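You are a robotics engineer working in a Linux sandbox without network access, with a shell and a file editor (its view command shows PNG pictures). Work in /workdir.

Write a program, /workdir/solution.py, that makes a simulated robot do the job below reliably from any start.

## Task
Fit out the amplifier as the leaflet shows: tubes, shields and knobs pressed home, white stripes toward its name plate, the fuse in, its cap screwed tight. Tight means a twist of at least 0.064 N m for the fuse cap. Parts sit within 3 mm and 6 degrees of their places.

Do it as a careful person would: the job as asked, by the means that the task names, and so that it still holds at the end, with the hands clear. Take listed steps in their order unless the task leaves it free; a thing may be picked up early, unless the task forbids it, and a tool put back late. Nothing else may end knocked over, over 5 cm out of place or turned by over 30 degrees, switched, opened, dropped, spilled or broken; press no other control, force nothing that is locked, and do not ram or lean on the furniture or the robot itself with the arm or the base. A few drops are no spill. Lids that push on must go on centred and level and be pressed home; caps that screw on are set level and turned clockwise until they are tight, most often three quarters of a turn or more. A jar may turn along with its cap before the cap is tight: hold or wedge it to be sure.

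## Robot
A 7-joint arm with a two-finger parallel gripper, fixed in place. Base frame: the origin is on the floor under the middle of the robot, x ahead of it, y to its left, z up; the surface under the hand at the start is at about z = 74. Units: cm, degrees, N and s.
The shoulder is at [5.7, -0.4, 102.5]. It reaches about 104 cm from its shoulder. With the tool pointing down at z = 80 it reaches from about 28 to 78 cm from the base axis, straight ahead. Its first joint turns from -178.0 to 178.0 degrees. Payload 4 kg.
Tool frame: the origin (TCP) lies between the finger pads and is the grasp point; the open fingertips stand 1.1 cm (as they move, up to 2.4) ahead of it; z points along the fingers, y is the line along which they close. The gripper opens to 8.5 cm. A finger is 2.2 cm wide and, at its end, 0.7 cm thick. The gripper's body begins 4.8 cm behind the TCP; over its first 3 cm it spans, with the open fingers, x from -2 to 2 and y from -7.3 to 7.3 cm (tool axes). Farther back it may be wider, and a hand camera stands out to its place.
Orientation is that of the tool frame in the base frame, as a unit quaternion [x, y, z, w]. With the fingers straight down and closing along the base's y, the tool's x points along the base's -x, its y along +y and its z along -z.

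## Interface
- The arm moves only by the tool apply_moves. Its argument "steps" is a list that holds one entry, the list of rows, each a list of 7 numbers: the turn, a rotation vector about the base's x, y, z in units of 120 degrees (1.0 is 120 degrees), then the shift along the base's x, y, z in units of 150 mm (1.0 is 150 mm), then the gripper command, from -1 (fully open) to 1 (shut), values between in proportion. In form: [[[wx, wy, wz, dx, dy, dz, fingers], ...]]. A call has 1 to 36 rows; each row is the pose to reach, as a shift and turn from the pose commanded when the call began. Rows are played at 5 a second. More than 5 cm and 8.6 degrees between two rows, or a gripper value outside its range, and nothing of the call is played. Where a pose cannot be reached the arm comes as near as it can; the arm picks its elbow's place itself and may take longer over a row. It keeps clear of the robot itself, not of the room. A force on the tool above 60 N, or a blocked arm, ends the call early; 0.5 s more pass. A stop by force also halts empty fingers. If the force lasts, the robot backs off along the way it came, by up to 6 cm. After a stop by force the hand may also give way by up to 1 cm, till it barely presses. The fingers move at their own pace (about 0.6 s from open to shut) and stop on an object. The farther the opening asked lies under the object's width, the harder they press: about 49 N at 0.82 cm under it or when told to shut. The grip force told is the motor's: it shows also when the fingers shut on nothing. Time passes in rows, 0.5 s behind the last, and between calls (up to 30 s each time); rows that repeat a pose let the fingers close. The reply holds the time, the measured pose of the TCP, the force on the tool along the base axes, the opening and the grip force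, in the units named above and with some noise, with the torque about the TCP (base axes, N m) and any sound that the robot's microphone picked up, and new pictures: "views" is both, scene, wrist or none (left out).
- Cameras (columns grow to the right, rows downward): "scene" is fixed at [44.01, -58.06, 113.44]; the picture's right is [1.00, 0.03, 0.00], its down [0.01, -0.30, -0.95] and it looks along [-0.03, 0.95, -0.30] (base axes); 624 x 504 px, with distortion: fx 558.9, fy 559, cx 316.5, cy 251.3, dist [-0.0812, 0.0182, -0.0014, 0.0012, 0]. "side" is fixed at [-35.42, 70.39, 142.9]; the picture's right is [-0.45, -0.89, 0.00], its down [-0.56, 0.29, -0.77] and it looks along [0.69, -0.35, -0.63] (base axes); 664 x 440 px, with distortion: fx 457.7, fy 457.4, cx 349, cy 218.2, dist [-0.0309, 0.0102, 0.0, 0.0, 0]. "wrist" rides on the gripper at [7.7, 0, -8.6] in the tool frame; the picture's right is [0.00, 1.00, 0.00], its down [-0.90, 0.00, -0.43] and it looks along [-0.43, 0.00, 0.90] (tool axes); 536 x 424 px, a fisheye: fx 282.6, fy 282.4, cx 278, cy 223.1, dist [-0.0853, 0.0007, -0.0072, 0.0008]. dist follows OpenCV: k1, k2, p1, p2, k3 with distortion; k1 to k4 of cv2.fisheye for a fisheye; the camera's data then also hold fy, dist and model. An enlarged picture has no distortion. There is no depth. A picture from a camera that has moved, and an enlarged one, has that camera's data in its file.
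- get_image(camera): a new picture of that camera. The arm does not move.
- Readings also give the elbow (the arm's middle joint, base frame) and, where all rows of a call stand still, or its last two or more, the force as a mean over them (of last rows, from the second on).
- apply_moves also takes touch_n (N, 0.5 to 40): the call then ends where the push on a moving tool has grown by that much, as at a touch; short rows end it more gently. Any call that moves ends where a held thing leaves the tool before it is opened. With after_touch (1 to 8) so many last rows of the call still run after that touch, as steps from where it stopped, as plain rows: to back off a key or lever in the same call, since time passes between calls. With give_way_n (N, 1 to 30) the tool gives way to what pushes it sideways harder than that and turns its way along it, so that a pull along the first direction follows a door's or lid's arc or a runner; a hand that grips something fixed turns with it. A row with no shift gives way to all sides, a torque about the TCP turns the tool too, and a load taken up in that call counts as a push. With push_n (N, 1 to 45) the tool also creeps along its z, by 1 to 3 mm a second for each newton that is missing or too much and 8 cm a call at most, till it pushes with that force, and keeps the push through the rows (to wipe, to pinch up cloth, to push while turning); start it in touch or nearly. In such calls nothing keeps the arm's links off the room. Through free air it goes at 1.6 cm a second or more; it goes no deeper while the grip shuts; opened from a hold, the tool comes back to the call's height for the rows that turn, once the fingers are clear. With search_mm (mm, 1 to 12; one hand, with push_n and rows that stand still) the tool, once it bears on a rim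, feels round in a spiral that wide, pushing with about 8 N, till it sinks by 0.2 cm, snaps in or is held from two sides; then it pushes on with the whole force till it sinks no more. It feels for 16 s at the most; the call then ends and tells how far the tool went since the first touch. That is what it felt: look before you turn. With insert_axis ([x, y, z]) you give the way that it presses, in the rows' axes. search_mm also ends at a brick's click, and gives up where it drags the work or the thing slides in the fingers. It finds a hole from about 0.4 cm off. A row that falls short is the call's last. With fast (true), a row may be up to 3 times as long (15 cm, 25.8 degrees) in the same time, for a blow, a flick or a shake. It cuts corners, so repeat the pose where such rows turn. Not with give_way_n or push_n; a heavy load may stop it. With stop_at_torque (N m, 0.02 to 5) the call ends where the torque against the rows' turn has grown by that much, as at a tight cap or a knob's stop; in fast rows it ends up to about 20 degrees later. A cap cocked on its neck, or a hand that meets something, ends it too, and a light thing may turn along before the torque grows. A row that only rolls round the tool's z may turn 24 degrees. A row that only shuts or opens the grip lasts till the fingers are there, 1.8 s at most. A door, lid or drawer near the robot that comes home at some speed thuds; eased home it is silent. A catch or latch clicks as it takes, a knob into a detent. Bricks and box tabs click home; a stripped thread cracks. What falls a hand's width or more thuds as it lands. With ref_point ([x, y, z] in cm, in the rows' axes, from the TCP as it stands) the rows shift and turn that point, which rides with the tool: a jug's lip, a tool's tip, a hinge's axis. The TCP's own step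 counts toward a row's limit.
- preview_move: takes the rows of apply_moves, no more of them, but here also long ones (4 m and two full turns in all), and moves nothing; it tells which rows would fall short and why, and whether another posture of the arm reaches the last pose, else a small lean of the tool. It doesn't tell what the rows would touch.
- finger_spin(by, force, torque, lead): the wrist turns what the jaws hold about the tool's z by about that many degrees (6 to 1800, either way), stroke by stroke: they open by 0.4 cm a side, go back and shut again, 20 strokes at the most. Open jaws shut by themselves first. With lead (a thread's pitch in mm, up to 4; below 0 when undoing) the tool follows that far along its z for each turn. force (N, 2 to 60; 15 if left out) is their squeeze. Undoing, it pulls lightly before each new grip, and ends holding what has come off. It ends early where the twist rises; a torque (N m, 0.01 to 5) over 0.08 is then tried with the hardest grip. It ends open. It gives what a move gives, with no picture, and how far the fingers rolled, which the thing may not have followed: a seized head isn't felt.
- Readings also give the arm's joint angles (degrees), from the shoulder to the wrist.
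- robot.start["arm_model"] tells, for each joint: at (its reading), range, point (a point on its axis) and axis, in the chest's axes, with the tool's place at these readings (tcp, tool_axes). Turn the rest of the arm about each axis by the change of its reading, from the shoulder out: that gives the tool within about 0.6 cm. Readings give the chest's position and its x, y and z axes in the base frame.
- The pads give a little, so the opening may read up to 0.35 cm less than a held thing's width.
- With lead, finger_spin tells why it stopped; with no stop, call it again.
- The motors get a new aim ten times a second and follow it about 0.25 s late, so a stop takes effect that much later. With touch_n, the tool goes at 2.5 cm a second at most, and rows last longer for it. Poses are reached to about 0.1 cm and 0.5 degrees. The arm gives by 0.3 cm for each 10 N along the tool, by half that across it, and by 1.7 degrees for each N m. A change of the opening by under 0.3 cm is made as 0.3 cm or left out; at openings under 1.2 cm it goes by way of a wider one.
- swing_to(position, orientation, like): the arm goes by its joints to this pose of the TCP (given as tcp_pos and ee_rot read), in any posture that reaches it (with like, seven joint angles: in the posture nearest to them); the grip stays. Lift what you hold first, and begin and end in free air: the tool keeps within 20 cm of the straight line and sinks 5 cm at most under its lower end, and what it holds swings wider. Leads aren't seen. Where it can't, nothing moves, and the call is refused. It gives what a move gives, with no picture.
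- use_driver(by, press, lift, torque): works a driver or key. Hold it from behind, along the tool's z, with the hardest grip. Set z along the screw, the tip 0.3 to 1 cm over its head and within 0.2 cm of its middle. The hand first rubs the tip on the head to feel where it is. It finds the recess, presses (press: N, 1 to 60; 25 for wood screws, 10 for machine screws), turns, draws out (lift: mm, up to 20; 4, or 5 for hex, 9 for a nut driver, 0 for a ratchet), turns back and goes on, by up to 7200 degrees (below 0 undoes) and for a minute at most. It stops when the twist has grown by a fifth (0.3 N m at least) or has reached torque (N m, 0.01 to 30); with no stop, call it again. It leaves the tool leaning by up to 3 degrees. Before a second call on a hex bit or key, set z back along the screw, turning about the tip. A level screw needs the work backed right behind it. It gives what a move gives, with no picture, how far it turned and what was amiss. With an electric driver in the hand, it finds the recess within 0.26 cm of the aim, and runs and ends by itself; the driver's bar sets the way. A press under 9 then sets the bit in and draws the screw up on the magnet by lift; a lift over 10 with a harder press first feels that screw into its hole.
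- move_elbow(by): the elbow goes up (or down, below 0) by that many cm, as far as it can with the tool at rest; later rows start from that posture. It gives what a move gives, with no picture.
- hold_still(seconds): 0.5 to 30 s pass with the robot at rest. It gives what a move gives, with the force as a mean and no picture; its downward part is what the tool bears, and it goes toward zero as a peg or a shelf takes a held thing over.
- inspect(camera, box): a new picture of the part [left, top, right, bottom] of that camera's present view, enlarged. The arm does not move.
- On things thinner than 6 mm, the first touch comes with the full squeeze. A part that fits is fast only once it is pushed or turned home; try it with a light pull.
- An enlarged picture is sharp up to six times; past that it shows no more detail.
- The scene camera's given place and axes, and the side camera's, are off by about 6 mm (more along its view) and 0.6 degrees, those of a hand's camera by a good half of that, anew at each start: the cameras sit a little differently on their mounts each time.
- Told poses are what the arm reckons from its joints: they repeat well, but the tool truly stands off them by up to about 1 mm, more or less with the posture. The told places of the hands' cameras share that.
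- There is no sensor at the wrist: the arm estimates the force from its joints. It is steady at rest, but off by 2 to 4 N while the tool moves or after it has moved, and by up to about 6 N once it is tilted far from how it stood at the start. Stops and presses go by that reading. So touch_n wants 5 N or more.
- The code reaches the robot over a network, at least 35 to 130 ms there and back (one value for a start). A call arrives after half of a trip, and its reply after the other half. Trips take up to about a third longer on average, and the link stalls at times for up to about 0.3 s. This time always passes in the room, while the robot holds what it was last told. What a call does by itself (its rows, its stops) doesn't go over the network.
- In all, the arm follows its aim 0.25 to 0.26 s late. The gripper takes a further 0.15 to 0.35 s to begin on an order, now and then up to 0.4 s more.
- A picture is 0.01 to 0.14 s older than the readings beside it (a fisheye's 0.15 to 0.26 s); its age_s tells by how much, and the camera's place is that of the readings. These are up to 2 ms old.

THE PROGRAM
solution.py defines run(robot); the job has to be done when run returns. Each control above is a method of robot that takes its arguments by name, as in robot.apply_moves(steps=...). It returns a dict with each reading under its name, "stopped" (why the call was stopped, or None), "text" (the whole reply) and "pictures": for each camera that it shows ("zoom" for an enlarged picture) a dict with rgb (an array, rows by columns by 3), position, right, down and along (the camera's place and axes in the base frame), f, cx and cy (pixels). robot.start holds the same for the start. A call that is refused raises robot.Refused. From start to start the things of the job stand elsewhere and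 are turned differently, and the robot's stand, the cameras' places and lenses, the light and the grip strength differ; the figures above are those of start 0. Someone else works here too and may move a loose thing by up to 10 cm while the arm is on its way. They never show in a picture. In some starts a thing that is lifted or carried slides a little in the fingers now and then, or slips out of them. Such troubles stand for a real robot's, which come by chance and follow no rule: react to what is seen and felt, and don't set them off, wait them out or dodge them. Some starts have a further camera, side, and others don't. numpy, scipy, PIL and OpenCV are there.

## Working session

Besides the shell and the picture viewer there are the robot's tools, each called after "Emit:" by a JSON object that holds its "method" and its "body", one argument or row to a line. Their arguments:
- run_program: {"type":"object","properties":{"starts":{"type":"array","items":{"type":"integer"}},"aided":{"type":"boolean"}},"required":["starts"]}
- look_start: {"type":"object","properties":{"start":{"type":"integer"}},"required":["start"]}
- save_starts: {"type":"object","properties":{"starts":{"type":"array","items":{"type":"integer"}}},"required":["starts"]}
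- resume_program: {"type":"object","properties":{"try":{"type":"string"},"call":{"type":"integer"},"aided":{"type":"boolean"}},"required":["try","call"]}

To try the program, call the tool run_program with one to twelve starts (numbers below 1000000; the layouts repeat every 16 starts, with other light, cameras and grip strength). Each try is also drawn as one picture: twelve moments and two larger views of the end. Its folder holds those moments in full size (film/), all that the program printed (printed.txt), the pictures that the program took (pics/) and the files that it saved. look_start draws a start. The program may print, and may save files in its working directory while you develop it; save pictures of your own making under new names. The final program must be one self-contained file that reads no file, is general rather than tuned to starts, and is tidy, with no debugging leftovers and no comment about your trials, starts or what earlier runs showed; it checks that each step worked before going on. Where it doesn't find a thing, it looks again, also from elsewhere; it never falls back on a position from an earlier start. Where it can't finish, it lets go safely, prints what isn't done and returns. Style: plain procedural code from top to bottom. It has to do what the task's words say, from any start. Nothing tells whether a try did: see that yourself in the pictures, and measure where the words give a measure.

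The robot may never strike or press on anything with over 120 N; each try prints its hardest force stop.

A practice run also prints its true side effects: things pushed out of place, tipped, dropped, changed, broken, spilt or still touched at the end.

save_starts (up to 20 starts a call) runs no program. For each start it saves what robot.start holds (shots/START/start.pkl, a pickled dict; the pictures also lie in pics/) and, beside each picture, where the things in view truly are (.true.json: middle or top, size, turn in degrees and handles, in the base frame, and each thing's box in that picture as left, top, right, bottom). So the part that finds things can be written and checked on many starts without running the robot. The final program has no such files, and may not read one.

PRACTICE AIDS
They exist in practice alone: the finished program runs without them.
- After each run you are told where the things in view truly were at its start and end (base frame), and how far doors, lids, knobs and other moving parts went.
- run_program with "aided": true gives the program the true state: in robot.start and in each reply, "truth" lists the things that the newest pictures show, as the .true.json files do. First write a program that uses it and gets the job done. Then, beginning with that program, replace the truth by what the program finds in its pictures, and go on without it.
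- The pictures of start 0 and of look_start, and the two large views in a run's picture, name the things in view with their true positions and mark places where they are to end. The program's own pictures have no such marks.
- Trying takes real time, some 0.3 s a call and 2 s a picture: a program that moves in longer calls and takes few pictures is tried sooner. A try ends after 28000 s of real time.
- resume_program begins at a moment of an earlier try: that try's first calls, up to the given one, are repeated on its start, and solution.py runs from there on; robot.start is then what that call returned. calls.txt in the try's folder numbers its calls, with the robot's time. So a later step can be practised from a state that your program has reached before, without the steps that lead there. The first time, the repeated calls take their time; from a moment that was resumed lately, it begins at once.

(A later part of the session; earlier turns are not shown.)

```bash
cd /workdir && cat src/65_stripes.py src/70_planning.py src/80_handling.py
```

```text
# ---------------------------------------------------------------- stripes

SPINS = np.arange(0, 360, 2)


def stripe_contrast(job, shot, shape, frame, screens):
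    """For each spin of the part: how much whiter the shot is on its stripe than beside it, and how well that shows."""
    stripe = shape.stripe
    lines = stripe.points + np.multiply.outer([-0.85, -0.25, 0.25, 0.85], stripe.width * EX)[:, None]
    points = place(turn(EZ, SPINS), lines.reshape(-1, 3)).reshape(-1, 3)
    normals = place(turn(EZ, SPINS), np.tile(stripe.normals, (4, 1))).reshape(-1, 3)
    seen = inverse(camera_pose(job, shot)) @ frame
    eye = inverse(seen)[:3, 3]
    weight = np.maximum(np.sum(normals * unit(eye - points), axis=1) - 0.2, 0)
    weight *= in_view(job, shot, place(frame, points), screens) & ~self_hidden(shape, points, eye)
    white = np.log(sample(shot.rgb.min(axis=2), project(shot, place(seen, points))) + 15)
    weight, white = weight.reshape(len(SPINS), 4, -1).min(axis=1), white.reshape(len(SPINS), 4, -1)
    contrast = white[:, 1:3].min(axis=1) - white[:, ::3].max(axis=1)
    return np.sum(weight * contrast, axis=1), weight.sum(axis=1)


def find_stripe(job, shots, part, screens):
    """Spins the part's pose to where the shots show its stripe, or else to the middle of the side that they don't show."""
    shape = SHAPES[part.kind]
    contrast, weight = np.sum([stripe_contrast(job, shot, shape, part.pose, screens) for shot in shots], axis=0)
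    contrast = ndimage.gaussian_filter1d(contrast / (weight + 0.5), 1, mode="wrap")
    hidden = -ndimage.gaussian_filter1d(weight, 20, mode="wrap")
    seen = contrast.max() > 0.3
    log(job, "stripe", np.round([contrast.max(), np.max(contrast[np.abs(wrapped(SPINS - SPINS[np.argmax(contrast)])) > 25]), weight[np.argmax(contrast)]], 2))
    part.shape = SimpleNamespace(**{**vars(shape), "stripe_seen": seen})
    part.pose = part.pose @ turn(EZ, SPINS[np.argmax(contrast if seen else hidden)])
    if seen:
        part.pose, _ = fit_part(job, shots, part.shape, part.pose, screens, [0.1, 0.08, 0.06], (0.1, 0.1, 0.1, 2, 2, 5))


def stood_straight(job, shot, shape, frame):
    """The pose of a standing part set plumb, and spun to the middle line of the stripe on its top if it has one there."""
    frame = shift(middle(shape, frame) - shape.length / 2 * EZ) @ turn(EZ, bearing(frame[:3, 0]))
    if not shape.stripe_seen or shape.stripe.normals[-1, 2] < 0.9:
        return frame
    across, along = np.linspace(-0.3, 0.3, 61), np.linspace(-0.88, -0.2, 25)
    spots = place(inverse(camera_pose(job, shot)) @ frame, grid(across, along, [shape.length]))
    white = sample(shot.rgb.min(axis=2), project(shot, spots)).reshape(len(across), -1)
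    weight = np.clip((white - white.min(axis=0)) / (np.ptp(white, axis=0) + 1) - 0.35, 1e-6, 0.3)
    slope = np.polyfit(along, across @ weight / weight.sum(axis=0), 1)[0]
    return frame @ turn(EZ, -np.degrees(np.arctan(slope)) if abs(slope) < 0.18 else 0)


# ---------------------------------------------------------------- choosing grasps

ROLLS = np.arange(0, 360, 15)


def side_grips(shape, pitches, pitch_cost=0.0):
    """Sound ways to hold the part by its sides: the tool's poses in the part's frame, their costs, the width held.

    A pitch is the angle between the hand and the part's axis; 0 takes it from above.
    """
    low, high = shape.grip
    heights = np.linspace(low + 0.2, high - 0.1, 7)
    choices = grid(pitches, heights, [0.3, 0.6, 1.1], [0, 180])
    tools = (shift(choices[:, 1:2] * EZ) @ turn(EY, choices[:, 0]) @ FINGERS_DOWN @ turn(EZ, choices[:, 3])
             @ shift((choices[:, 2:3] - fingertip_reach(shape.width)) * EZ))
    line = np.outer(np.linspace(low, high, 60), EZ)
    x, _, z = np.moveaxis(place(inverse(tools), line) - fingertip_reach(shape.width) * EZ, -1, 0)
    contact = ((np.abs(x) < 1.05) & (z < -0.05) & (z > -3.7)).mean(axis=1) * (high - low)
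    points, margins = hand_points(shape.width)
    room = np.minimum(clearance(hull_drums(shape, np.eye(4)), place(tools, points), margins - 0.1 * (margins == 0.1)),
                      clearance(hand_boxes(shape.width)[:4], place(inverse(tools), hull_points(shape))))
    cost = 3 / (contact + 0.01) + 0.5 / choices[:, 2] * np.sin(np.radians(choices[:, 0])) ** 2 + pitch_cost * choices[:, 0]
    sound = (room > -0.07) & (contact > 0.65)
    return tools[sound], cost[sound], shape.width


def end_grips(shape):
    """Ways to hold a short part by its two ends, in the same form."""
    choices = grid([0.1, 0.5], [0, 180])
    tools = (shift(shape.length / 2 * EZ) @ turn(EY, -90) @ turn(EZ, 90 + choices[:, 1])
             @ shift((choices[:, :1] - fingertip_reach(shape.length)) * EZ))
    return tools, 4 - 2 * choices[:, 0], shape.length


def pose_costs(job, tools, width, opening, things, care):
    """What it costs to have the hand at each of these poses, shut to the width and open; infinite where it can't be."""
    flat = tools.reshape(-1, 4, 4)
    cost, room = np.full(len(flat), np.inf), np.zeros(len(flat))
    left = np.flatnonzero((flat[:, 2, 2] < -0.3) & (np.abs(flat[:, 2, 1]) < 0.55))
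    for tool in job.refused:
        left = left[(distance(flat[left], tool) > 3) | (np.sum(flat[left, :3, :3] * tool[:3, :3], axis=(1, 2)) < 2.85)]
    corners = np.vstack([place(frame, grid(*[[-1, 1]] * 3) * half) for frame, half, _ in hand_boxes(width)[:2]])
    points, margins = hand_points(opening)
    margins = np.append(np.zeros(len(corners)), margins - (1 - care) * np.minimum(margins, 0.7))
    points = np.vstack([corners, points])
    for chosen in (slice(len(corners)), slice(None, None, 9), slice(None)):
        room[left] = clearance(things, place(flat[left], points[chosen]), margins[chosen], cap=1.2)
        left = left[room[left] > 0.14]
    if len(left):
        strain = np.maximum(*(postures(job, shift(rise * EZ) @ flat[left])[1] for rise in (0, 4.5)))
        cost[left] = strain + 0.5 / room[left] + (angle(flat[left, :3, 2], -EZ) / 50) ** 2 + 4 * np.abs(flat[left, 2, 1])
    return cost.reshape(tools.shape[:-2])


def moves(job, part, grips, goals, spin_cost):
    """For each goal (cost, pose) that the part can be brought to, spun about its axis, the cheapest move; best first."""
    kinds, kind_cost, width = grips
    things = obstacles(job, [part])
    level = bearing(part.pose[2]) if tilt(part.pose) % 172 > 8 else 0
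    grasps = turn(EZ, ROLLS)[None] @ kinds[:, None]
    spins = (ROLLS[None] - ROLLS[:, None] - level) % 360
    found = []
    for tightness, gap, care in ((0, 1.1, 1.0), (1.5, 0.55, 1.0), (5, 0.55, 0.3)):
        if found and found[0].cost < tightness + 7:
            break
        taking = pose_costs(job, part.pose @ turn(EZ, level) @ grasps, width, width + gap, things, care)
        usable = np.isfinite(taking).any(axis=1)
        taking = (taking + kind_cost[:, None] + tightness)[usable]
        for goal_cost, goal in goals if usable.any() else ():
            leaving = pose_costs(job, goal @ grasps[usable], width, width + gap, things, care)
            total = goal_cost + taking[:, :, None] + leaving[:, None] + spin_cost(spins)
            kind, first, last = np.unravel_index(np.argmin(total), total.shape)
            if np.isfinite(total.min()):
                found.append(SimpleNamespace(cost=total.min(), grasp=turn(EZ, level) @ grasps[usable][kind, first], width=width,
                                             opening=width + gap, goal=goal @ turn(EZ, spins[first, last])))
        found.sort(key=lambda move: move.cost)
    return found


def free_poses(job, part, stances, count):
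    """Some poses for the part on level, free places that are handy for the arm: (cost, pose).

    A stance is the part's pose over a spot whose x axis points at the robot.
    """
    shape, shoulder = part.shape, place(job.chest, job.arm["point"][1])
    spots = place(job.amp, grid(np.arange(-46, 47, 1.5), np.arange(-12, 19, 1.5), [0]))
    spots[:, 2] = surface_height(job, spots)
    spots = spots[spots[:, 2] < BLOCK_TOP]
    frames = ((shift(spots) @ turn(EZ, bearing(shoulder - spots)))[:, None] @ stances).reshape(-1, 4, 4)
    spots = np.repeat(spots, len(stances), axis=0)
    axis = place(frames, np.outer(np.linspace(0.3, shape.length - 0.3, 5), EZ))
    around = axis[:, :, None] + (shape.radius + 0.8) * ring(np.arange(0, 360, 45))
    level = np.all(surface_height(job, around) == spots[:, 2, None, None], axis=(1, 2))
    others = [(frame, half, is_round) for frame, half, is_round in obstacles(job, [part])
              if is_round or frame[2, 3] + half[2] > RACK_TOP + 1]
    free = clearance(others, axis, cap=9.0) - shape.radius
    cost = (6 / np.maximum(free, 0.1) + ((np.hypot(*(spots - shoulder)[:, :2].T) - 48) / 12) ** 2
            + distance(frames, part.pose) / 50)
    found = []
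    for index in np.flatnonzero(level & (free > 1.2))[np.argsort(cost[level & (free > 1.2)])]:
        if len(found) < count and all(distance(frames[index], frame) + angle(frames[index, :3, 2], frame[:3, 2]) / 8 > 7
                                      for _, frame in found):
            found.append((cost[index], frames[index]))
    return found


def stands(job, part):
    """Upright poses to set the part down in: free holes for a part on pins, else free spots (cost, pose)."""
    if not part.shape.holes:
        return free_poses(job, part, np.eye(4)[None], 5)
    others = [other.pose for other in job.parts if other is not part]
    frames = [in_hole(job, part.shape, hole) for hole in part.shape.holes]
    return [(np.hypot(*frame[:2, 3]) / 20, frame) for frame in frames if all(distance(frame, other) > 2.5 for other in others)]


def beds(job, part):
    """Lying poses on free spots, with the part's head to the robot's side (cost, pose)."""
    shape = part.shape
    stances = shift(shape.radius * EZ) @ turn(EZ, [-80, -40, 40, 80]) @ turn(EY, 90) @ shift(-shape.length / 2 * EZ)
    return free_poses(job, part, stances, 8)


def any_spin(spins):
    return 0 * spins


def stripe_in_line(spins):
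    return np.where(spins == 0, 0, np.inf)


def stripe_to_front(spins):
    return np.abs(wrapped(spins)) / 120


def moves_home(job, part, home):
    """Ways to take the upright part from above and bring it to its place."""
    grips = side_grips(part.shape, [0] if part.kind == "fuse cap" else [0, 8, 16], pitch_cost=0.25)
    return moves(job, part, grips, [(0, home)], stripe_in_line if part.shape.stripe else any_spin)


def moves_upright(job, part):
    """Ways to set the part down on its foot, somewhere else."""
    slant = tilt(part.pose)
    grips = side_grips(part.shape, [0, 8, 15, 30, 45] if slant < 60 else [35, 45, 55, 63, 70])
    goals = [(cost, goal) for cost, goal in stands(job, part) if slant > 8 or distance(goal, part.pose) > 3]
    return moves(job, part, grips, goals, stripe_to_front if part.shape.stripe else any_spin) if slant < 135 else []


def moves_to_bed(job, part):
    """Ways to lay the part down on a free place."""
    shape, goals = part.shape, beds(job, part)
    found = moves(job, part, side_grips(shape, [45, 60, 75, 90, 105, 120, 135]), goals, any_spin)
    if shape.length < FULL_OPENING - 1.5 and not shape.holes and abs(tilt(part.pose) - 90) < 20:
        found += moves(job, part, end_grips(shape), goals, any_spin)
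    return sorted(found, key=lambda move: move.cost)


def plan_move(job, part, home=None):
    """The part's next move, or None: home if it stands upright, else onto its foot, else to lie where it can be stood up."""
    if home is not None and tilt(part.pose) < 8 and (part.shape.stripe_seen or not part.shape.stripe):
        for move in moves_home(job, part, home):
            return move
    upright = moves_upright(job, part)
    if upright and upright[0].cost < 12.5:
        return upright[0]
    was = part.pose
    for move in moves_to_bed(job, part)[:5]:
        part.pose = move.goal
        following = moves_upright(job, part)
        part.pose = was
        if following and (not upright or max(move.cost, following[0].cost) + 3 < upright[0].cost):
            return move
    return upright[0] if upright else None


# ---------------------------------------------------------------- handling a part

def picture_size(shape):
    return max(shape.length / 2, shape.radius) + 1.3


def look_at_part(job, part, side, earlier=()):
    return look_at(job, middle(part.shape, part.pose), picture_size(part.shape) + 0.7, 17 + part.shape.length / 2,
                   side, earlier, [part], eagerness=2)


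def stripe_side(part, heading=0):
    """The way to look at an upright part's stripe from."""
    return EZ + 0.65 * part.pose[:3, :3] @ ring(heading - 90)


def locate(job, part):
    """Measures the part's pose from two sides, and finds its stripe."""
    shape, screens = SHAPES[part.kind], obstacles(job, [part])
    set_fingers(job, FULL_OPENING)
    for _ in range(2):
        if tilt(part.pose) > 8:
            sides = [EZ + 0.5 * part.pose[:3, 2], EZ - 0.5 * part.pose[:3, 2]]
        else:
            sides = [stripe_side(part, -35), stripe_side(part, 35)] if shape.holes and shape.stripe else [EZ, EZ]
        shots, point = [], middle(shape, part.pose)
        for side in sides:
            shots.append(look_at_part(job, part, side, shots))
        frame, match = fit_part(job, shots, shape, part.pose, screens, [0.3, 0.2, 0.12, 0.08])
        log(job, "located", part.kind, round(match, 2), np.round(distance(frame, part.pose), 2))
        for other_match, _, other in sightings(job, shots, [part.kind], point, 1.0, [part])[:1]:
            if other_match > match + 0.03:
                log(job, "better", round(other_match, 2), np.round(distance(frame, other), 2), np.round(angle(frame[:3, 2], other[:3, 2])))
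                frame, match = other, other_match
        if match < SURE_MATCH:
            lose(job, part, point, f"the {part.kind} is not where it was")
        part.pose = frame
        if np.linalg.norm(middle(shape, frame) - point) < 1.5:
            break
    if shape.stripe:
        find_stripe(job, shots, part, screens)
        while tilt(part.pose) < 8 and not part.shape.stripe_seen and len(shots) < 4:
            shots.append(look_at_part(job, part, stripe_side(part), shots))
            find_stripe(job, shots, part, screens)
    if tilt(part.pose) < 8:
        part.pose = stood_straight(job, shots[0], part.shape, part.pose)
    log(job, where(job, part))
    record(job, shots, part.pose, part)


def over(part, tool, opening):
    """The tool's pose lifted till its fingertips are a little higher than the part."""
    tips = np.vstack([place(frame, grid(*[[-1, 1]] * 3) * half) for frame, half, _ in hand_boxes(opening, tool)[:2]])
    return shift((place(part.pose, hull_points(part.shape))[:, 2].max() + 0.8 - tips[:, 2].min()) * EZ) @ tool


def take(job, part, move):
    """Grips the part as planned, after a last look at it from just above, and lifts it."""
    shape = part.shape
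    set_fingers(job, move.opening)
    travel(job, over(part, part.pose @ move.grasp, move.opening))
    shot = snap(job, middle(shape, part.pose), picture_size(shape))
    slides = np.vstack([[0, 0, 0], grid(*[np.arange(-0.6, 0.61, 0.1)] * 2, [0])])
    frame, match = refit(job, shot, shape, shift(slides) @ part.pose, obstacles(job, [part]), (0.15, 0.15, 0.02, 0.3, 0.3, 3))
    log(job, "last look", round(match, 2), np.round((frame - part.pose)[:3, 3], 2), np.round(turn_between(part.pose, frame), 1))
    if match < FAINT_MATCH:
        raise Trouble(f"the {part.kind} does not show under the hand")
    part.pose = stood_straight(job, shot, shape, frame) if tilt(frame) < 8 else frame
    record(job, shot, part.pose, part)
    tool = part.pose @ move.grasp
    if not glide(job, over(part, tool, move.opening), tool, step=0.6, touch_n=12):
        state(job, "met")
        job.refused.append(tool)
        raise Trouble(f"the hand met something on its way down to the {part.kind}")
    rest(job)
    job.in_hand = shift(place(inverse(tool_pose(job)), tool[:3, 3]) * [1, 0, 1]) @ inverse(move.grasp)
    set_fingers(job, 0)
    rest(job)
    log(job, "shut", job.reading["finger_gap"], job.reading["grasp_force"], job.reading["wrist_force"], np.round((tool_pose(job) - tool)[:3, 3], 2))
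    if not move.width - 0.45 < job.reading["finger_gap"] < max(move.width, 2 * shape.radius) + 0.25:
        job.refused.append(tool)
        set_fingers(job, move.opening)
        raise Trouble(f"the fingers missed the {part.kind}")
    job.held = part
    glide(job, shift((shape.sink + 1.5) * EZ) @ tool, step=0.8)
    measure_held(job)


def measure_held(job):
    """Measures how the part sits in the hand, also if it has slid; tells whether it was seen there."""
    shape = job.held.shape
    shot = snap(job, middle(shape, tool_pose(job) @ job.in_hand), picture_size(shape) + 0.3)
    tool = shot_tool(shot)
    slips = np.vstack([[0, 0, 0], grid(np.arange(-0.9, 0.91, 0.15), np.arange(-0.6, 1.81, 0.15), np.arange(-24, 25, 6))])
    frames = tool @ shift(slips[:, :2] @ [EX, EZ]) @ turn(EY, slips[:, 2]) @ job.in_hand
    sight = middle(shape, job.in_hand) - CAMERA_MOUNT[:3, 3]
    axes = tool @ turn(EY, np.degrees(np.arctan2(sight[0], sight[2])))
    frame, match = refit(job, shot, shape, frames, [], (0.1, 0.03, 0.01, 0.7, 2, 0.7), axes)
    record(job, shot, frame)
    log(job, "held", round(match, 2), "foot", np.round((inverse(tool) @ frame - job.in_hand)[:3, 3], 2), "turn", np.round(turn_between(job.in_hand, inverse(tool) @ frame), 1))
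    if match > FAINT_MATCH:
        job.in_hand = inverse(tool) @ frame
    return match > FAINT_MATCH


def holding_at(job, goal, height=0.0):
    """The tool's pose that has the held part this high above the goal."""
    return shift(height * EZ) @ goal @ inverse(job.in_hand)


def height_over(job, goal):
    return (tool_pose(job) @ job.in_hand - goal)[2, 3]


def lower(job, goal, depth):
    """Takes the held part over the goal and lowers it there, the last depth of the way into a hole or over a fitting.

    Tells whether it got there.
    """
    travel(job, holding_at(job, goal, depth + 1.8))
    measure_held(job)
    points, _ = hand_points(job.reading["finger_gap"])
    if clearance(obstacles(job), place(holding_at(job, goal), points)[None])[0] < -0.1:
        raise Trouble(f"the {job.held.kind} has slid too far in the fingers")
    glide(job, holding_at(job, goal, depth + 1.0), holding_at(job, goal, depth + 0.35), step=0.5)
    glide(job, holding_at(job, goal, -0.3), step=0.1 if depth < 3 else 0.15, touch_n=6)
    state(job, "touch")
    for options in ({}, {"search_mm": 5}) if depth else ():
        if height_over(job, goal) > 0.35:
            push(job, 8, 8, **options)
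            state(job, f"nudged {options}")
            push(job, 2, 4)
    if height_over(job, goal) > 0.35:
        measure_held(job)
    return height_over(job, goal) < 0.35


def let_go(job, opening):
    """Opens the fingers and lifts them off the part."""
    part, job.held = job.held, None
    part.pose = tool_pose(job) @ job.in_hand
    set_fingers(job, opening)
    glide(job, over(part, job.aim, opening), step=1.0)


def put_down(job, goal, opening):
    """Sets the held part down on a free place or in a hole made for it."""
    part = job.held
    depth = part.shape.sink if tilt(goal) < 8 else 0
    if not lower(job, goal, depth):
        job.refused.append(holding_at(job, goal))
        glide(job, holding_at(job, goal, depth + 2), step=0.5)
        raise Trouble(f"the {part.kind} did not get down to its place")
    let_go(job, opening)
    if tilt(goal) < 8:
        part.pose = shift((part.pose - goal)[:3, 3] * [1, 1, 0] * (depth == 0)) @ goal


def relocate(job, part):
    """Takes the part to a free place, upright if it can; tells whether there was a way."""
    locate(job, part)
    move = plan_move(job, part)
    if move:
        take(job, part, move)
        put_down(job, move.goal, move.opening)
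    return move is not None


def set_aside(job):
    """Sets the held part down, however it sits in the hand; where no free place suits, straight down."""
    part, width = job.held, job.reading["finger_gap"]
    goals = np.array([goal @ spin for _, goal in stands(job, part) + beds(job, part) for spin in turn(EZ, ROLLS)])
    cost = pose_costs(job, goals @ inverse(job.in_hand), width, width + 0.6, obstacles(job), 0.3) + tilt(goals) / 20
    if np.isfinite(cost.min()):
        put_down(job, goals[np.argmin(cost)], width + 0.6)
    else:
        glide(job, shift((TABLE_TOP - job.aim[2, 3]) * EZ) @ job.aim, step=0.4, touch_n=6)
        let_go(job, width + 0.6)


def recover(job):
    """Gets the hand empty and clear after a step has failed."""
    play(job, np.array([job.aim] * 4))
    if job.held:
        set_aside(job)
    elif job.aim[2, 3] < 92:
        glide(job, shift(4 * EZ) @ job.aim, step=1.0)
```

```bash
cd /workdir && cat src/85_fitting.py src/90_main.py dev/common.py dev/brief.py dev/edit.py; cat dev/off.py; ls runs | tail -30; nproc
```

```text
# ---------------------------------------------------------------- fitting a part

def press_home(job, move):
    """Presses the held part home till it snaps in, and lets go; what slides in the grip is pressed from above."""
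    part = job.held
    for force in (14, 22, 30, 37):
        if "snap" not in job.heard and height_over(job, move.goal) > -0.35:
            push(job, force, 6)
            state(job, f"push {force}")
    push(job, 2, 5)
    state(job, "unloaded")
    let_go(job, move.opening)
    part.pose = move.goal
    if "snap" not in job.heard:
        upright = turn(np.cross(job.aim[:3, 2], -EZ), np.degrees(1.0)) @ job.aim
        tool = pose(upright[:3, :3], place(part.pose, (part.shape.length + fingertip_reach(0) + 0.7) * EZ))
        glide(job, shift(EZ) @ tool)
        set_fingers(job, 0)
        glide(job, shift(-1.3 * EZ) @ tool, step=0.15, touch_n=6)
        state(job, "on top")
        push(job, 45, 9)
        state(job, "pressed")
        push(job, 2, 5)
        glide(job, shift(EZ) @ tool, step=1.0)
    if "snap" not in job.heard:
        raise Trouble(f"the {part.kind} did not snap home")


def screw_tight(job, move):
    """Screws the held cap down till it stays tight, and lets go."""
    cap, job.held = job.held, None
    cap.pose, tight = move.goal, 0
    for _ in range(6):
        if tight < 2:
            note(job, job.robot.finger_spin(by=1200, force=15, torque=CAP_TORQUE, lead=CAP_PITCH))
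            log(job, "spin", job.reading["fingers rolled"], job.reading["strokes"], job.reading["stopped"], np.round(height_over(job, move.goal), 2), job.heard)
            tight = tight + 1 if "torque" in (job.reading["stopped"] or "") else 0
    job.opening = job.reading["finger_gap"]
    glide(job, over(cap, job.aim, job.opening), step=1.0)
    if tight < 2:
        raise Trouble("the fuse cap did not get tight")


def check_place(job, part, home):
    """Looks at the part in its place: is it there, straight, with its stripe to the name plate?"""
    part.pose, screens = home, obstacles(job, [part] + [other for other in job.parts if distance(other.pose, home) < 1])
    set_fingers(job, FULL_OPENING)
    shot = look_at_part(job, part, stripe_side(part))
    frame, match = fit_part(job, [shot], SHAPES[part.kind], home, screens, [0.3, 0.2, 0.1, 0.06], (0.1, 0.1, 0.1, 1, 1, 1))
    part.pose = pose(home[:3, :3], frame[:3, 3])
    if part.shape.stripe:
        find_stripe(job, [shot], part, screens)
        part.pose = stood_straight(job, shot, part.shape, part.pose)
    log(job, "check", round(match, 2), np.round((inverse(home) @ frame)[:3, 3], 2), np.round(tilt(frame), 1), where(job, part))
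    if match < FAINT_MATCH or distance(frame, home) > 0.35 or tilt(frame) > 5:
        raise Trouble(f"the {part.kind} does not sit in its place")
    if part.shape.stripe and (not part.shape.stripe_seen or angle(part.pose[:3, 0], home[:3, 0]) > 4):
        raise Trouble(f"the {part.kind}'s stripe does not face the name plate")
    part.pose, part.fitted = home, True


def install(job, move, spot, home):
    """Fits the held part in its place."""
    part = job.held
    tops = [other.pose[2, 3] + other.shape.length for other in job.parts if other.fitted and distance(other.pose, home) < 2]
    job.heard = ""
    start = shift(CAP_TRAVEL * EZ * (part.kind == "fuse cap")) @ move.goal
    depth = max([spot[2]] + tops) - start[2, 3]
    if not (lower(job, start, depth) or lower(job, start, depth)):
        glide(job, holding_at(job, start, depth + 2), step=0.5)
        raise Trouble(f"the {part.kind} did not go in")
    if part.kind == "fuse":
        let_go(job, move.opening)
    elif part.kind == "fuse cap":
        screw_tight(job, move)
    else:
        press_home(job, move)
    check_place(job, part, home)


def make_room(job, part):
    """Moves the nearest loose part out of this one's way."""
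    others = [other for other in job.parts if other is not part and not other.fitted]
    gaps = [np.linalg.norm(middle(other.shape, other.pose) - middle(part.shape, part.pose)) for other in others]
    if not any(gaps[index] < 14 and relocate(job, others[index]) for index in np.argsort(gaps)):
        raise Trouble(f"there is no way to take the {part.kind}")


def way_to_edge(job, part):
    """How far a light part that lies level has to roll to drop over an edge; infinite if it is safe."""
    if part.shape.holes or abs(tilt(part.pose) - 90) > 5:
        return np.inf
    ways = np.linspace(-0.6, 0.6, 13)
    spots = middle(part.shape, part.pose) + np.outer(ways, np.cross(part.pose[:3, 2], EZ))
    return np.abs(ways[surface_height(job, spots) < spots[:, 2] - part.shape.radius - 0.6]).min(initial=np.inf)


def secure_edge(job):
    """Takes a part that teeters on the board's edge to safety, since any touch of the board may set it rolling."""
    part = min(job.parts, key=lambda part: way_to_edge(job, part), default=None)
    if part and way_to_edge(job, part) < np.inf:
        log(job, "===== secure", part.kind, way_to_edge(job, part))
        with attempt(job):
            relocate(job, part)


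def advance(job, part, spot):
    """Brings the part one move nearer to its place, or into it."""
    home = job.amp @ shift([spot[0], spot[1], part.shape.seat])
    keep(f"state_{job.reading['t']:06.1f}.pkl", job)
    if job.troubled or tilt(part.pose) > 8 or part.shape.stripe:
        locate(job, part)
    move = plan_move(job, part, home)
    if move is None:
        return make_room(job, part)
    log(job, "move: pitch", round(angle(move.grasp[:3, 2], -EZ)), "cost", round(move.cost, 1), "open", round(move.opening - move.width, 2), "to", np.round((inverse(job.amp) @ move.goal)[:3, 3], 1), "tilt", round(tilt(move.goal)))
    take(job, part, move)
    if distance(move.goal, home) < 0.1:
        install(job, move, spot, home)
    else:
        put_down(job, move.goal, move.opening)


def fit_out(job, kind, spot):
    """Does one step of the leaflet, with new tries where something goes wrong."""
    log(job, "=====", kind, spot)
    for _ in range(16):
        with attempt(job):
            if job.troubled:
                recover(job)
            parts = loose_parts(job, kind) or search(job, kind)
            if not parts:
                break
            part = min(parts, key=lambda part: (part.tries // 6, tilt(part.pose) > 8, distance(part.pose, job.aim)))
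            part.tries += 1
            advance(job, part, spot)
            if part.fitted:
                return
    raise Trouble(f"no {kind} could be found and fitted")


# ---------------------------------------------------------------- the job

def start_job(robot):
    start = robot.start
    job = SimpleNamespace(robot=robot, arm={name: np.array(value, float) for name, value in start["arm_model"].items()},
                          chest=pose(np.array(start["chest axes"]).T, start["chest position"]), opening=FULL_OPENING,
                          camera_error=np.eye(4), heard="", amp=None, parts=[], held=None, in_hand=None, lost_near=None,
                          troubled=False, bystanders=[], refused=[], offsets=[],
                          unexplored=[box(np.eye(4), (-200, 200), (-200, 200), (0, 100.5))])
    note(job, start)
    job.lens = read_picture(job, start["pictures"]["wrist"])
    return job


def withdraw(job):
    """Sets down what the hand may still hold, and takes it clear of everything."""
    for _ in range(3):
        with suppress(Trouble, job.robot.Refused):
            recover(job)
            return travel(job, aloft(job, bearing(job.aim[:3, 3])))


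def run(robot):
    job = start_job(robot)
    steps = list(STEPS)
    try:
        find_amplifier(job)
        take_stock(job)
        keep("stock.pkl", job)
        secure_edge(job)
        while steps:
            kind, (_, spot) = steps[0]
            fit_out(job, kind, spot)
            del steps[0]
        print("The amplifier is fitted out.")
    except (Trouble, robot.Refused) as trouble:
        print(f"Stopped: {trouble}. Not fitted: {', '.join(kind for kind, _ in steps)}.")
    withdraw(job)


import pickle, time


def slim(s):
    return SimpleNamespace(rgb=s.rgb.astype(np.uint8), told=s.told, opening=s.opening, focus=s.focus, centre=s.centre, fisheye=s.fisheye)


def keep(name, job, shots=(), **more):
    pickle.dump(dict(shots=[slim(s) for s in shots], amp=job.amp, camera_error=job.camera_error, arm=job.arm, chest=job.chest, bystanders=job.bystanders,
                     offsets=job.offsets, t=job.reading["t"], lens=slim(job.lens), opening=job.opening, aim=job.aim, in_hand=job.in_hand,
                     held=[i for i, p in enumerate(job.parts) if p is job.held],
                     parts=[dict({k: v for k, v in vars(p).items() if k != "shape"}, seen=p.shape.stripe_seen) for p in job.parts], **more), open(name, "wb"))


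def resumed_job(robot, path):
    d = pickle.load(open(path, "rb"))
    if "lens" not in d:
        number = int(path.split("start")[1].split("/")[0])
        c = pickle.load(open(f"/workdir/shots/{number}/start.pkl", "rb"))["pictures"]["wrist"]
        d["lens"] = SimpleNamespace(told=None, opening=8.5, rgb=c["rgb"], focus=np.array([c["f"], c["fy"]]), centre=np.array([c["cx"], c["cy"]]), fisheye=c["dist"])
    job = SimpleNamespace(robot=robot, arm=d["arm"], chest=d["chest"], opening=d.get("opening", FULL_OPENING), camera_error=d["camera_error"], amp=d["amp"],
                          held=None, troubled=False, heard="", lost_near=None, in_hand=d.get("in_hand"), bystanders=d["bystanders"], refused=[], offsets=d.get("offsets", []), unexplored=[], lens=d["lens"])
    job.parts = [SimpleNamespace(shape=SimpleNamespace(**{**vars(SHAPES[p["kind"]]), "stripe_seen": p.get("seen", False)}), **p) for p in d["parts"]]
    for index in d.get("held", []):
        job.held = job.parts[index]
    note(job, robot.hold_still(seconds=0.5), d.get("aim"))
    return job


def log(job, *words):
    with open("log.txt", "a") as file:
        print(f"{job.reading.get('t', 0):6.1f}", *words, file=file)


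def where(job, part):
    frame = inverse(job.amp) @ part.pose
    return f"foot {np.round(frame[:3, 3], 2).tolist()} tilt {tilt(frame):.1f} az {bearing(frame[:3, 2]):.0f} spin {bearing(frame[:3, 0]):.1f}"


def state(job, label):
    r = job.reading
    foot = "" if job.held is None else np.round((inverse(job.amp) @ tool_pose(job) @ job.in_hand)[:3, 3], 2).tolist()
    log(job, label, foot, "F", r["wrist_force"], "T", r["ft_torque"], "gap", r["finger_gap"], "stop:", r["stopped"], [l for l in r["text"].split("\n")[10:] if not l.startswith(("chest", "joints allow", "elbow", "stopped in row"))])


TRUE_NAMES = {"rectifier": "rectifier tube", "power tube": "black power tube", "small tube": "small glass tube", "shield": "tube shield",
              "fuse": "glass fuse", "fuse cap": "fuse cap", "knob": "control knob"}
RECORDS, TRUTH = [], {}


def watch(job, reply):
    TRUTH["now"] = reply.get("truth")
    TRUTH["n"] = TRUTH.get("n", 0) + 1


def record(job, shots, frame, part=None):
    part = part or job.held
    c = middle(part.shape, frame)
    true = min([t for t in TRUTH.get("now") or [] if t["name"] == TRUE_NAMES[part.kind]], key=lambda t: np.linalg.norm(t["centre"] - c), default=None)
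    if true:
        log(job, "      truth: off", np.round(c - true["centre"], 2), "tilt", round(tilt(frame)), true["tilt"], "yaw", round(bearing(frame[:3, 0])), true["yaw"])
    RECORDS.append(dict(offset=np.mean(job.offsets, axis=0), n=TRUTH.get("n"), count=len(shots) if isinstance(shots, list) else 1, kind=part.kind, frame=frame, held=job.held is not None, in_hand=job.in_hand,
                        tool=tool_pose(job), true=true, t=job.reading["t"], gap=job.reading["finger_gap"], seen=part.shape.stripe_seen, camera_error=job.camera_error, amp=job.amp))
    pickle.dump(RECORDS, open("records.pkl", "wb"))


"""python3 dev/brief.py 021 : the lines of the logs that matter"""
import sys, glob, re
for run in sorted(sum((glob.glob(f'/workdir/runs/{a}*') for a in sys.argv[1:]), []), key=lambda r: int(r.split('start')[1])):
    print('##', run.split('/')[-1]); step = ''
    for line in open(run + '/log.txt'):
        w = line.split()
        if '=====' in line: step = ' '.join(w[2:5])
        low = w[1] in ('held', 'located', 'check') and float(next(x for x in w[2:] if re.fullmatch(r'-?[\d.]+', x))) < {'held': 0.22, 'located': 0.42, 'check': 0.3}[w[1]]
        low |= w[1] == 'last' and float(w[3]) < 0.33
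        low |= w[1] == 'found' and float(next(x for x in w[2:] if re.fullmatch(r'-?[\d.]+', x))) < 0.42
        if low or re.search(r'TROUBLE|secure|short|search_mm|on top|met |text|thud|crack|slid', line):
            print(f'[{step}]', re.sub(r'stopped in row \d+: |; the commanded.*| T \[.*?\]', '', line.strip())[:170])
def sub(f, a, b):
    f = '/workdir/' + f if not f.startswith('/') else f
    s = open(f).read(); assert s.count(a) == 1, (f, s.count(a), a); open(f, 'w').write(s.replace(a, b))
"""offline helpers: exec'd on top of the library"""
import sys, pickle, json, time, glob, re, os
sys.path.insert(0, '/workdir')
for _f in sorted(glob.glob('/workdir/src/*.py')):
    exec(compile(open(_f).read(), _f, 'exec'))
from mont import mont
np.set_printoptions(precision=2, suppress=True, linewidth=200)

def blank_job(start=0):
    s = pickle.load(open(f'/workdir/shots/{start % 16}/start.pkl', 'rb'))
    return start_job(SimpleNamespace(start=s))

def load_png(job, f, opening=8.5):
    c = json.load(open(f[:-4] + '.json')); c['rgb'] = cv2.imread(f)[..., ::-1]
    job.reading = dict(job.reading, finger_gap=opening)
    s = read_picture(job, c); s.name = f
    return s

def revive(job, s):
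    c = dict(rgb=s.rgb, right=s.told[:3, 0], down=s.told[:3, 1], along=s.told[:3, 2], position=s.told[:3, 3], f=s.focus[0], fy=s.focus[1], cx=s.centre[0], cy=s.centre[1], dist=s.fisheye)
    job.reading = dict(job.reading, finger_gap=s.opening)
    return read_picture(job, c)

def load_pkl(f):
    d = pickle.load(open(f, 'rb'))
    job = blank_job(); job.amp, job.camera_error, job.arm, job.chest = d['amp'], d['camera_error'], d['arm'], d['chest']
    return job, [revive(job, s) for s in d['shots']], d

def canvas(shot, scale=1):
    im = np.ascontiguousarray(shot.rgb[..., ::-1].astype(np.uint8))
    return cv2.resize(im, None, fx=scale, fy=scale, interpolation=cv2.INTER_CUBIC) if scale != 1 else im

def dots(im, shot, local, colour=(0, 255, 0), scale=1):
    for u in (project(shot, local) + 0.5) * scale - 0.5:
        if 0 <= u[0] < im.shape[1] - 1 and 0 <= u[1] < im.shape[0] - 1:
            im[int(round(u[1])), int(round(u[0]))] = colour
    return im

def log(job, *words): print(*words)

def where(job, part):
    frame = inverse(job.amp) @ part.pose
    return f"foot {np.round(frame[:3, 3], 2).tolist()} tilt {tilt(frame):.1f} az {bearing(frame[:3, 2]):.0f} spin {bearing(frame[:3, 0]):.1f}"

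def load_stock(f):
    d = pickle.load(open(f, 'rb'))
    job = blank_job(); job.amp, job.camera_error, job.arm, job.chest, job.bystanders = d['amp'], d['camera_error'], d['arm'], d['chest'], d['bystanders']
    job.parts = [SimpleNamespace(shape=SHAPES[p['kind']], kind=p['kind'], pose=p['pose'], fitted=p['fitted']) for p in d['parts']]
    job.unexplored = []
    return job

def overlay(job, shot, shape, frame, size=400, span=None, screens=(), centre=None):
    c = middle(shape, frame) if centre is None else centre
    local = place(inverse(camera_pose(job, shot)), c); u = project(shot, local)
    r = max(8, int((span or (max(shape.length / 2, shape.radius) + 0.7)) * shot.focus[0] / local[2])); k = size / (2 * r)
    M = np.array([[k, 0, size / 2 - k * u[0]], [0, k, size / 2 - k * u[1]]])
    im = cv2.warpAffine(canvas(shot), M, (size, size), flags=cv2.INTER_CUBIC)
    seen = in_cameras(job, [shot], frame)[0]
    pts, _ = part_outline(job, shape, list(screens))(shot, seen)
    for p in project(shot, place(seen, pts)) if len(pts) else ():
        cv2.circle(im, tuple(np.round((M[:, :2] @ p + M[:, 2]) * 16).astype(int).tolist()), 18, (0, 255, 0), -1, cv2.LINE_AA, 4)
    return im

def sheet(ims, cols=4, out='/workdir/tmp/a.png'):
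    ims = list(ims) + [np.zeros_like(ims[0])] * (-len(ims) % cols)
    cv2.imwrite(out, np.vstack([np.hstack(ims[i:i + cols]) for i in range(0, len(ims), cols)]))


def told_pose(job, picture):
    axes = Rotation.from_matrix(np.array([picture[name] for name in ("right", "down", "along")]).T).as_matrix()
    offset = getattr(job, 'offset', np.zeros(6))
    return shift(np.array(picture["position"]) + offset[:3]) @ turn(offset[3:]) @ pose(axes)

def pictures_of(run):
    return sorted(glob.glob(f'{run}/pics/*zoom.png'), key=lambda f: int(f.split('/')[-1].split('_')[0]))

def rec_shots(job, run, r):
    job.offset = r.get('offset', np.zeros(6))
    return [load_png(job, f, r['gap']) for f in pictures_of(run)[r['n'] - r['count']:r['n']]]

def keep(*a, **k): pass
016_start3
017_start1
017_start2
017_start3
017_start4
018_start10
018_start11
018_start12
018_start13
018_start14
018_start15
018_start18
018_start5
018_start6
018_start7
018_start8
018_start9
019_start16
019_start18
019_start20
019_start22
020_start4
021_start17
021_start19
021_start21
021_start23
021_start24
021_start25
021_start27
021_start30
2
```

```bash
cd /workdir && cut -c1-200 runs/021_start23/log.txt | grep -v "truth: off" | sed -n 1,400p | awk '/secure/,/===== rectifier/' ; cut -c1-200 runs/021_start23/log.txt | awk '/===== shield/,/===== fuse/' | grep -v "push \|unloaded"
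```

```text
 167.3 ===== secure shield 0.19999999999999996
 180.4 located shield 0.71 0.07
 180.4 foot [9.32, -14.63, 76.75] tilt 90.1 az 15 spin -162.9
 191.3 last look 0.74 [-0.07  0.01 -0.01] [ 0.  -0.   0.5]
 194.4 met  F [0.3, -2.6, 4.6] T [0.15, -0.17, -0.22] gap 4.0 stop: stopped in row 9: the force on the tool changed by as much as was asked; the commanded pose now lies on the row's line, as far along
 194.4 TROUBLE the hand met something on its way down to the shield
 194.4 ===== rectifier (-5.2, 5.5, 81.4)
 673.1 ===== shield (-5.5, -1.8, 81.1)
 683.8 located shield -0.09 0.13
 683.8 better 0.68 1.74 1.0
 691.0 located shield 0.64 0.03
 691.0 foot [8.81, -12.89, 76.67] tilt 90.0 az 14 spin -154.4
 691.0       truth: off [0.03 0.04 0.1 ] tilt 90 90 yaw 71 -31.0
 691.0 move: pitch 90 cost 9.3 open 1.1 to [-38.3  -5.8  75.4] tilt 90
 703.1 last look 0.68 [ 0.08  0.02 -0.01] [-0.   0.   0.2]
 703.1       truth: off [0.12 0.05 0.1 ] tilt 90 90 yaw 96 -31.0
 709.2 shut 6.41 49.7 [-0.1, -1.5, 2.3] [-0.   -0.01  0.  ]
 711.5       truth: off [0.11 0.06 0.04] tilt 90 90 yaw -120 -31.0
 711.5 held 0.75 foot [0.04 0.03 0.04] turn [ 0.1 -0.   0.1]
 724.9       truth: off [-0.02  0.1   0.07] tilt 90 90 yaw 42 -138.0
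 724.9 held 0.74 foot [-0.    0.01  0.  ] turn [0. 0. 0.]
 728.9 touch [-38.32, -5.79, 75.44] F [-1.3, -1.1, 1.4] T [0.21, -0.1, -0.16] gap 6.41 stop: stopped in row 7: the force on the tool changed by as much as was asked; the commanded pose now lies on the
 740.1 located shield 0.84 0.07
 740.1 foot [-38.27, -5.84, 75.47] tilt 90.1 az -93 spin 176.9
 740.1       truth: off [-0.1   0.01  0.1 ] tilt 90 90 yaw 42 -138.0
 740.1 move: pitch 70 cost 10.9 open 1.1 to [-44.5 -12.   74. ] tilt 0
 749.4 last look 0.8 [ 0.08 -0.01  0.01] [-0.  -0.  -0.1]
 749.4       truth: off [-0.02 -0.    0.1 ] tilt 90 90 yaw 42 -138.0
 755.6 shut 2.88 50.0 [1.4, -1.9, 0.9] [-0.03 -0.02  0.03]
 757.8       truth: off [0.06 0.04 0.03] tilt 90 90 yaw 42 -137.0
 757.8 held 0.71 foot [0.03 0.05 0.02] turn [-0.1 -0.1 -0.4]
 767.0       truth: off [-0.03  0.06  0.08] tilt 0 0 yaw 60 166.0
 767.0 held 0.56 foot [-0.    0.03 -0.  ] turn [-0.1 -0.  -0.3]
 770.5 touch [-44.51, -11.97, 74.06] F [1.2, -0.4, 3.9] T [-0.39, -0.08, -0.55] gap 2.88 stop: stopped in row 7: the force on the tool changed by as much as was asked; the commanded pose now lies on t
 773.1 move: pitch 0 cost 1.9 open 1.1 to [-5.5 -1.8 80.2] tilt 0
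 791.9 last look 0.63 [-0.04  0.04  0.  ] [-0.1 -0.   0. ]
 791.9       truth: off [-0.04  0.13  0.  ] tilt 0 0 yaw 60 166.0
 798.2 shut 2.81 49.6 [-0.2, -2.5, 1.5] [-0.02 -0.08  0.  ]
 800.5       truth: off [-0.01  0.06  0.06] tilt 0 0 yaw 60 166.0
 800.5 held 0.54 foot [ 0.02 -0.    0.  ] turn [ 0.3  0.2 -0. ]
 809.9       truth: off [-0.09  0.03  0.06] tilt 0 0 yaw 120 -134.0
 809.9 held 0.72 foot [-0.    0.01 -0.  ] turn [-0.1 -0.   0. ]
 821.5 touch [-5.54, -1.78, 80.31] F [-0.6, -0.7, 2.1] T [0.25, -0.18, -0.19] gap 2.81 stop: stopped in row 7: the force on the tool changed by as much as was asked; the commanded pose now lies on the
 835.7 check 0.78 [-0.07  0.02  0.01] 0.1 foot [-5.57, -1.78, 80.21] tilt 0.0 az 0 spin 0.0
 835.7 ===== shield (0.0, -1.8, 81.1)
 849.0 located shield 0.4 0.16
 849.0 better 0.71 0.11 2.0
 849.0 foot [20.73, -5.8, 76.72] tilt 90.3 az 67 spin -110.6
 849.0       truth: off [0.05 0.07 0.14] tilt 90 90 yaw 115 23.0
 849.0 move: pitch 70 cost 7.5 open 1.1 to [24.5 -7.5 75.2] tilt 0
 861.1 last look 0.76 [-0.04 -0.04 -0.  ] [-0.  -0.   0.3]
 861.1       truth: off [0.02 0.03 0.14] tilt 90 90 yaw 115 23.0
 867.0 shut 2.81 49.6 [-1.5, 0.3, 0.8] [-0.   -0.   -0.01]
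 869.2       truth: off [0.01 0.05 0.1 ] tilt 90 90 yaw 143 22.0
 869.2 held 0.8 foot [ 0.01 -0.03  0.01] turn [ 0.2 -0.   0.5]
 882.4       truth: off [0.07 0.05 0.11] tilt 0 0 yaw 4 172.0
 882.4 held 0.73 foot [ 0.01 -0.01  0.01] turn [0.  0.1 0.1]
 886.1 touch [24.54, -7.49, 75.26] F [0.8, -2.5, 3.0] T [0.27, 0.16, -0.15] gap 2.81 stop: stopped in row 7: the force on the tool changed by as much as was asked; the commanded pose now lies on the r
 888.5 move: pitch 0 cost 1.9 open 1.1 to [-0.  -1.8 80.2] tilt 0
 905.5 last look 0.79 [0.04 0.03 0.  ] [ 0.   0.1 -0. ]
 905.5       truth: off [0.09 0.04 0.  ] tilt 0 0 yaw 4 172.0
 911.9 shut 2.81 49.9 [0.3, -3.3, 1.5] [-0.01  0.   -0.08]
 914.1       truth: off [ 0.17  0.07 -0.09] tilt 0 0 yaw 4 172.0
 914.1 held 0.62 foot [-0.06 -0.01 -0.04] turn [0.2 0.  0. ]
 920.8       truth: off [ 0.02  0.17 -0.05] tilt 0 0 yaw 90 -102.0
 920.8 held 0.69 foot [0.03 0.01 0.01] turn [-0.1  0.3  0. ]
 931.6 touch [-0.01, -1.74, 80.88] F [0.7, -1.3, 0.6] T [0.29, 0.04, -0.15] gap 2.81 stop: stopped in row 4: the force on the tool changed by as much as was asked; the commanded pose now lies on the r
 933.9 nudged {} [-0.02, -1.74, 80.89] F [1.6, 0.0, 6.3] T [0.42, 0.05, -0.16] gap 2.81 stop: None []
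 953.1 nudged {'search_mm': 5} [-0.03, -1.86, 80.23] F [7.2, -3.6, 7.5] T [0.38, -0.23, -0.16] gap 2.81 stop: None ['the tool went since the first touch: [-0.13, 0.1, 0.0]']
 966.9 check 0.79 [-0.04  0.01  0.01] 0.1 foot [-0.04, -1.79, 80.21] tilt 0.0 az 0 spin 0.0
 966.9 ===== shield (5.5, -1.8, 81.1)
 981.2 located shield -0.08 0.1
 981.2 better 0.21 4.96 163.0
 981.2 TROUBLE the shield is not where it was
 997.2 found shield 0.68 foot [10.18, 23.0, 75.48] tilt 89.6 az 5 spin 6.6
1008.2 located shield 0.8 0.03
1008.2 foot [10.18, 23.03, 75.46] tilt 90.1 az 5 spin 178.7
1008.2       truth: off [0.06 0.07 0.09] tilt 90 90 yaw 44 -40.0
1008.2 move: pitch 90 cost 6.6 open 1.1 to [-38.3  -4.3  75.4] tilt 90
1014.3 last look 0.72 [-0.02 -0.02  0.  ] [-0.  0. -0.]
1014.3       truth: off [0.04 0.05 0.09] tilt 90 90 yaw 44 -40.0
1021.3 shut 6.41 49.2 [-0.4, -1.1, 0.9] [-0.02 -0.06  0.  ]
1023.5       truth: off [0.   0.03 0.11] tilt 90 90 yaw 102 -41.0
1023.5 held 0.71 foot [0.05 0.01 0.03] turn [-0.1  0.   0.1]
1036.1       truth: off [-0.03  0.08  0.07] tilt 90 90 yaw 41 -139.0
1036.1 held 0.76 foot [-0.  0. -0.] turn [-0.  0.  0.]
1040.0 touch [-38.28, -4.26, 75.47] F [0.1, 0.8, 2.6] T [-0.01, -0.04, -0.11] gap 6.41 stop: stopped in row 7: the force on the tool changed by as much as was asked; the commanded pose now lies on the
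1050.1 located shield 0.25 0.12
1050.1 better 0.6 6.39 179.0
1050.1 foot [-37.91, -10.67, 75.49] tilt 90.6 az 86 spin -92.3
1050.1       truth: off [-0.01 -0.02  0.09] tilt 91 90 yaw 133 -139.0
1050.1 move: pitch 90 cost 6.1 open 1.1 to [-39.5  -9.5  75.4] tilt 90
1056.8 last look 0.58 [-0.03  0.04  0.  ] [-0.  -0.   0.1]
1056.8       truth: off [-0.03  0.03  0.1 ] tilt 91 90 yaw 133 -139.0
1063.3 shut 6.37 49.8 [-0.5, 0.7, 0.6] [-0.09  0.   -0.01]
1065.5       truth: off [-0.1   0.07  0.06] tilt 91 90 yaw 124 -139.0
1065.5 held 0.54 foot [0.03 0.   0.02] turn [ 0.1  0.  -0.1]
1076.7       truth: off [ 0.02 -0.03  0.08] tilt 90 91 yaw 144 7.0
1076.7 held 0.5 foot [ 0.01 -0.    0.01] turn [ 0.1  0.  -0.1]
1080.6 touch [-39.56, -9.49, 75.5] F [-0.8, 0.0, 1.2] T [0.11, -0.08, -0.16] gap 6.37 stop: stopped in row 7: the force on the tool changed by as much as was asked; the commanded pose now lies on the 
1091.8 located shield -0.08 0.21
1091.8 better 0.73 6.57 179.0
1091.8 foot [-44.59, -13.75, 75.58] tilt 90.4 az 51 spin -127.8
1091.8       truth: off [-0.04  0.11  0.19] tilt 90 90 yaw 97 7.0
1091.8 move: pitch 45 cost 6.5 open 1.1 to [-44.5 -12.   74. ] tilt 0
1103.4 last look 0.68 [-0.   -0.03 -0.01] [-0.  -0.   0.4]
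1103.4       truth: off [-0.02  0.08  0.19] tilt 90 90 yaw 98 7.0
1109.5 shut 2.88 50.4 [-1.2, 1.1, 2.2] [-0.02  0.01  0.01]
1111.8       truth: off [-0.02  0.08  0.18] tilt 89 90 yaw -82 7.0
1111.8 held 0.57 foot [-0.05  0.03  0.06] turn [-0.1 -1.4  0.1]
1125.7       truth: off [-0.03 -0.06  0.06] tilt 0 1 yaw 105 135.0
1125.7 held 0.66 foot [-0.01 -0.    0.01] turn [ 0.1 -0.2 -0.1]
1129.5 touch [-44.46, -11.95, 74.05] F [1.2, -0.1, 4.3] T [-0.32, 0.25, -0.32] gap 2.88 stop: stopped in row 7: the force on the tool changed by as much as was asked; the commanded pose now lies on th
1132.5 move: pitch 0 cost 1.9 open 1.1 to [ 5.5 -1.8 80.2] tilt 0
1137.7 last look 0.68 [-0.01  0.12  0.  ] [-0.  -0.1  0. ]
1137.7       truth: off [-0.03  0.07  0.  ] tilt 0 0 yaw 105 135.0
1144.3 shut 2.88 50.3 [-1.3, 1.1, 1.8] [-0.03  0.09  0.  ]
1146.5       truth: off [-0.11  0.14 -0.03] tilt 1 0 yaw 105 135.0
1146.5 held 0.47 foot [-0.03 -0.01 -0.  ] turn [ 0.3 -0.6  0. ]
1156.0       truth: off [-0.02  0.11 -0.03] tilt 0 1 yaw 90 121.0
1156.0 held 0.69 foot [ 0. -0.  0.] turn [0. 0. 0.]
1166.7 touch [5.47, -1.79, 81.06] F [-0.8, 0.9, 0.8] T [0.17, -0.11, -0.15] gap 2.88 stop: stopped in row 4: the force on the tool changed by as much as was asked; the commanded pose now lies on the r
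1168.9 nudged {} [5.46, -1.77, 81.07] F [-1.8, 2.0, 8.0] T [0.32, -0.1, -0.14] gap 2.88 stop: None []
1173.2 text ["joints allow a turn about the tool's z of: [200.0, -250.0]", 'the tool went since the first touch: [0.01, 0.05, -0.73]', 'chest position: [0.01, 0.0, 102.46]', 'chest axes: [[1.0, 0.0, 0
1173.2 nudged {'search_mm': 5} [5.4, -1.78, 80.32] F [0.0, 0.3, 2.3] T [0.11, 0.0, -0.16] gap 2.88 stop: stopped in row 8: it sank and bears again, or is held from two sides; the commanded pose is now
1190.0 on top  F [-2.2, -0.3, 2.5] T [0.16, -0.36, -0.1] gap 0.0 stop: stopped in row 14: the force on the tool changed by as much as was asked; the commanded pose now lies on the row's line, as far a
1192.4 pressed  F [-5.7, 8.0, 46.2] T [0.72, -0.08, -0.13] gap 0.0 stop: None ['heard: snap']
1202.6 check 0.78 [-0.08  0.04  0.03] 0.1 foot [5.42, -1.76, 80.23] tilt 0.0 az 0 spin 0.0
1202.6 ===== fuse (-12.45, -5.0, 82.0)
```

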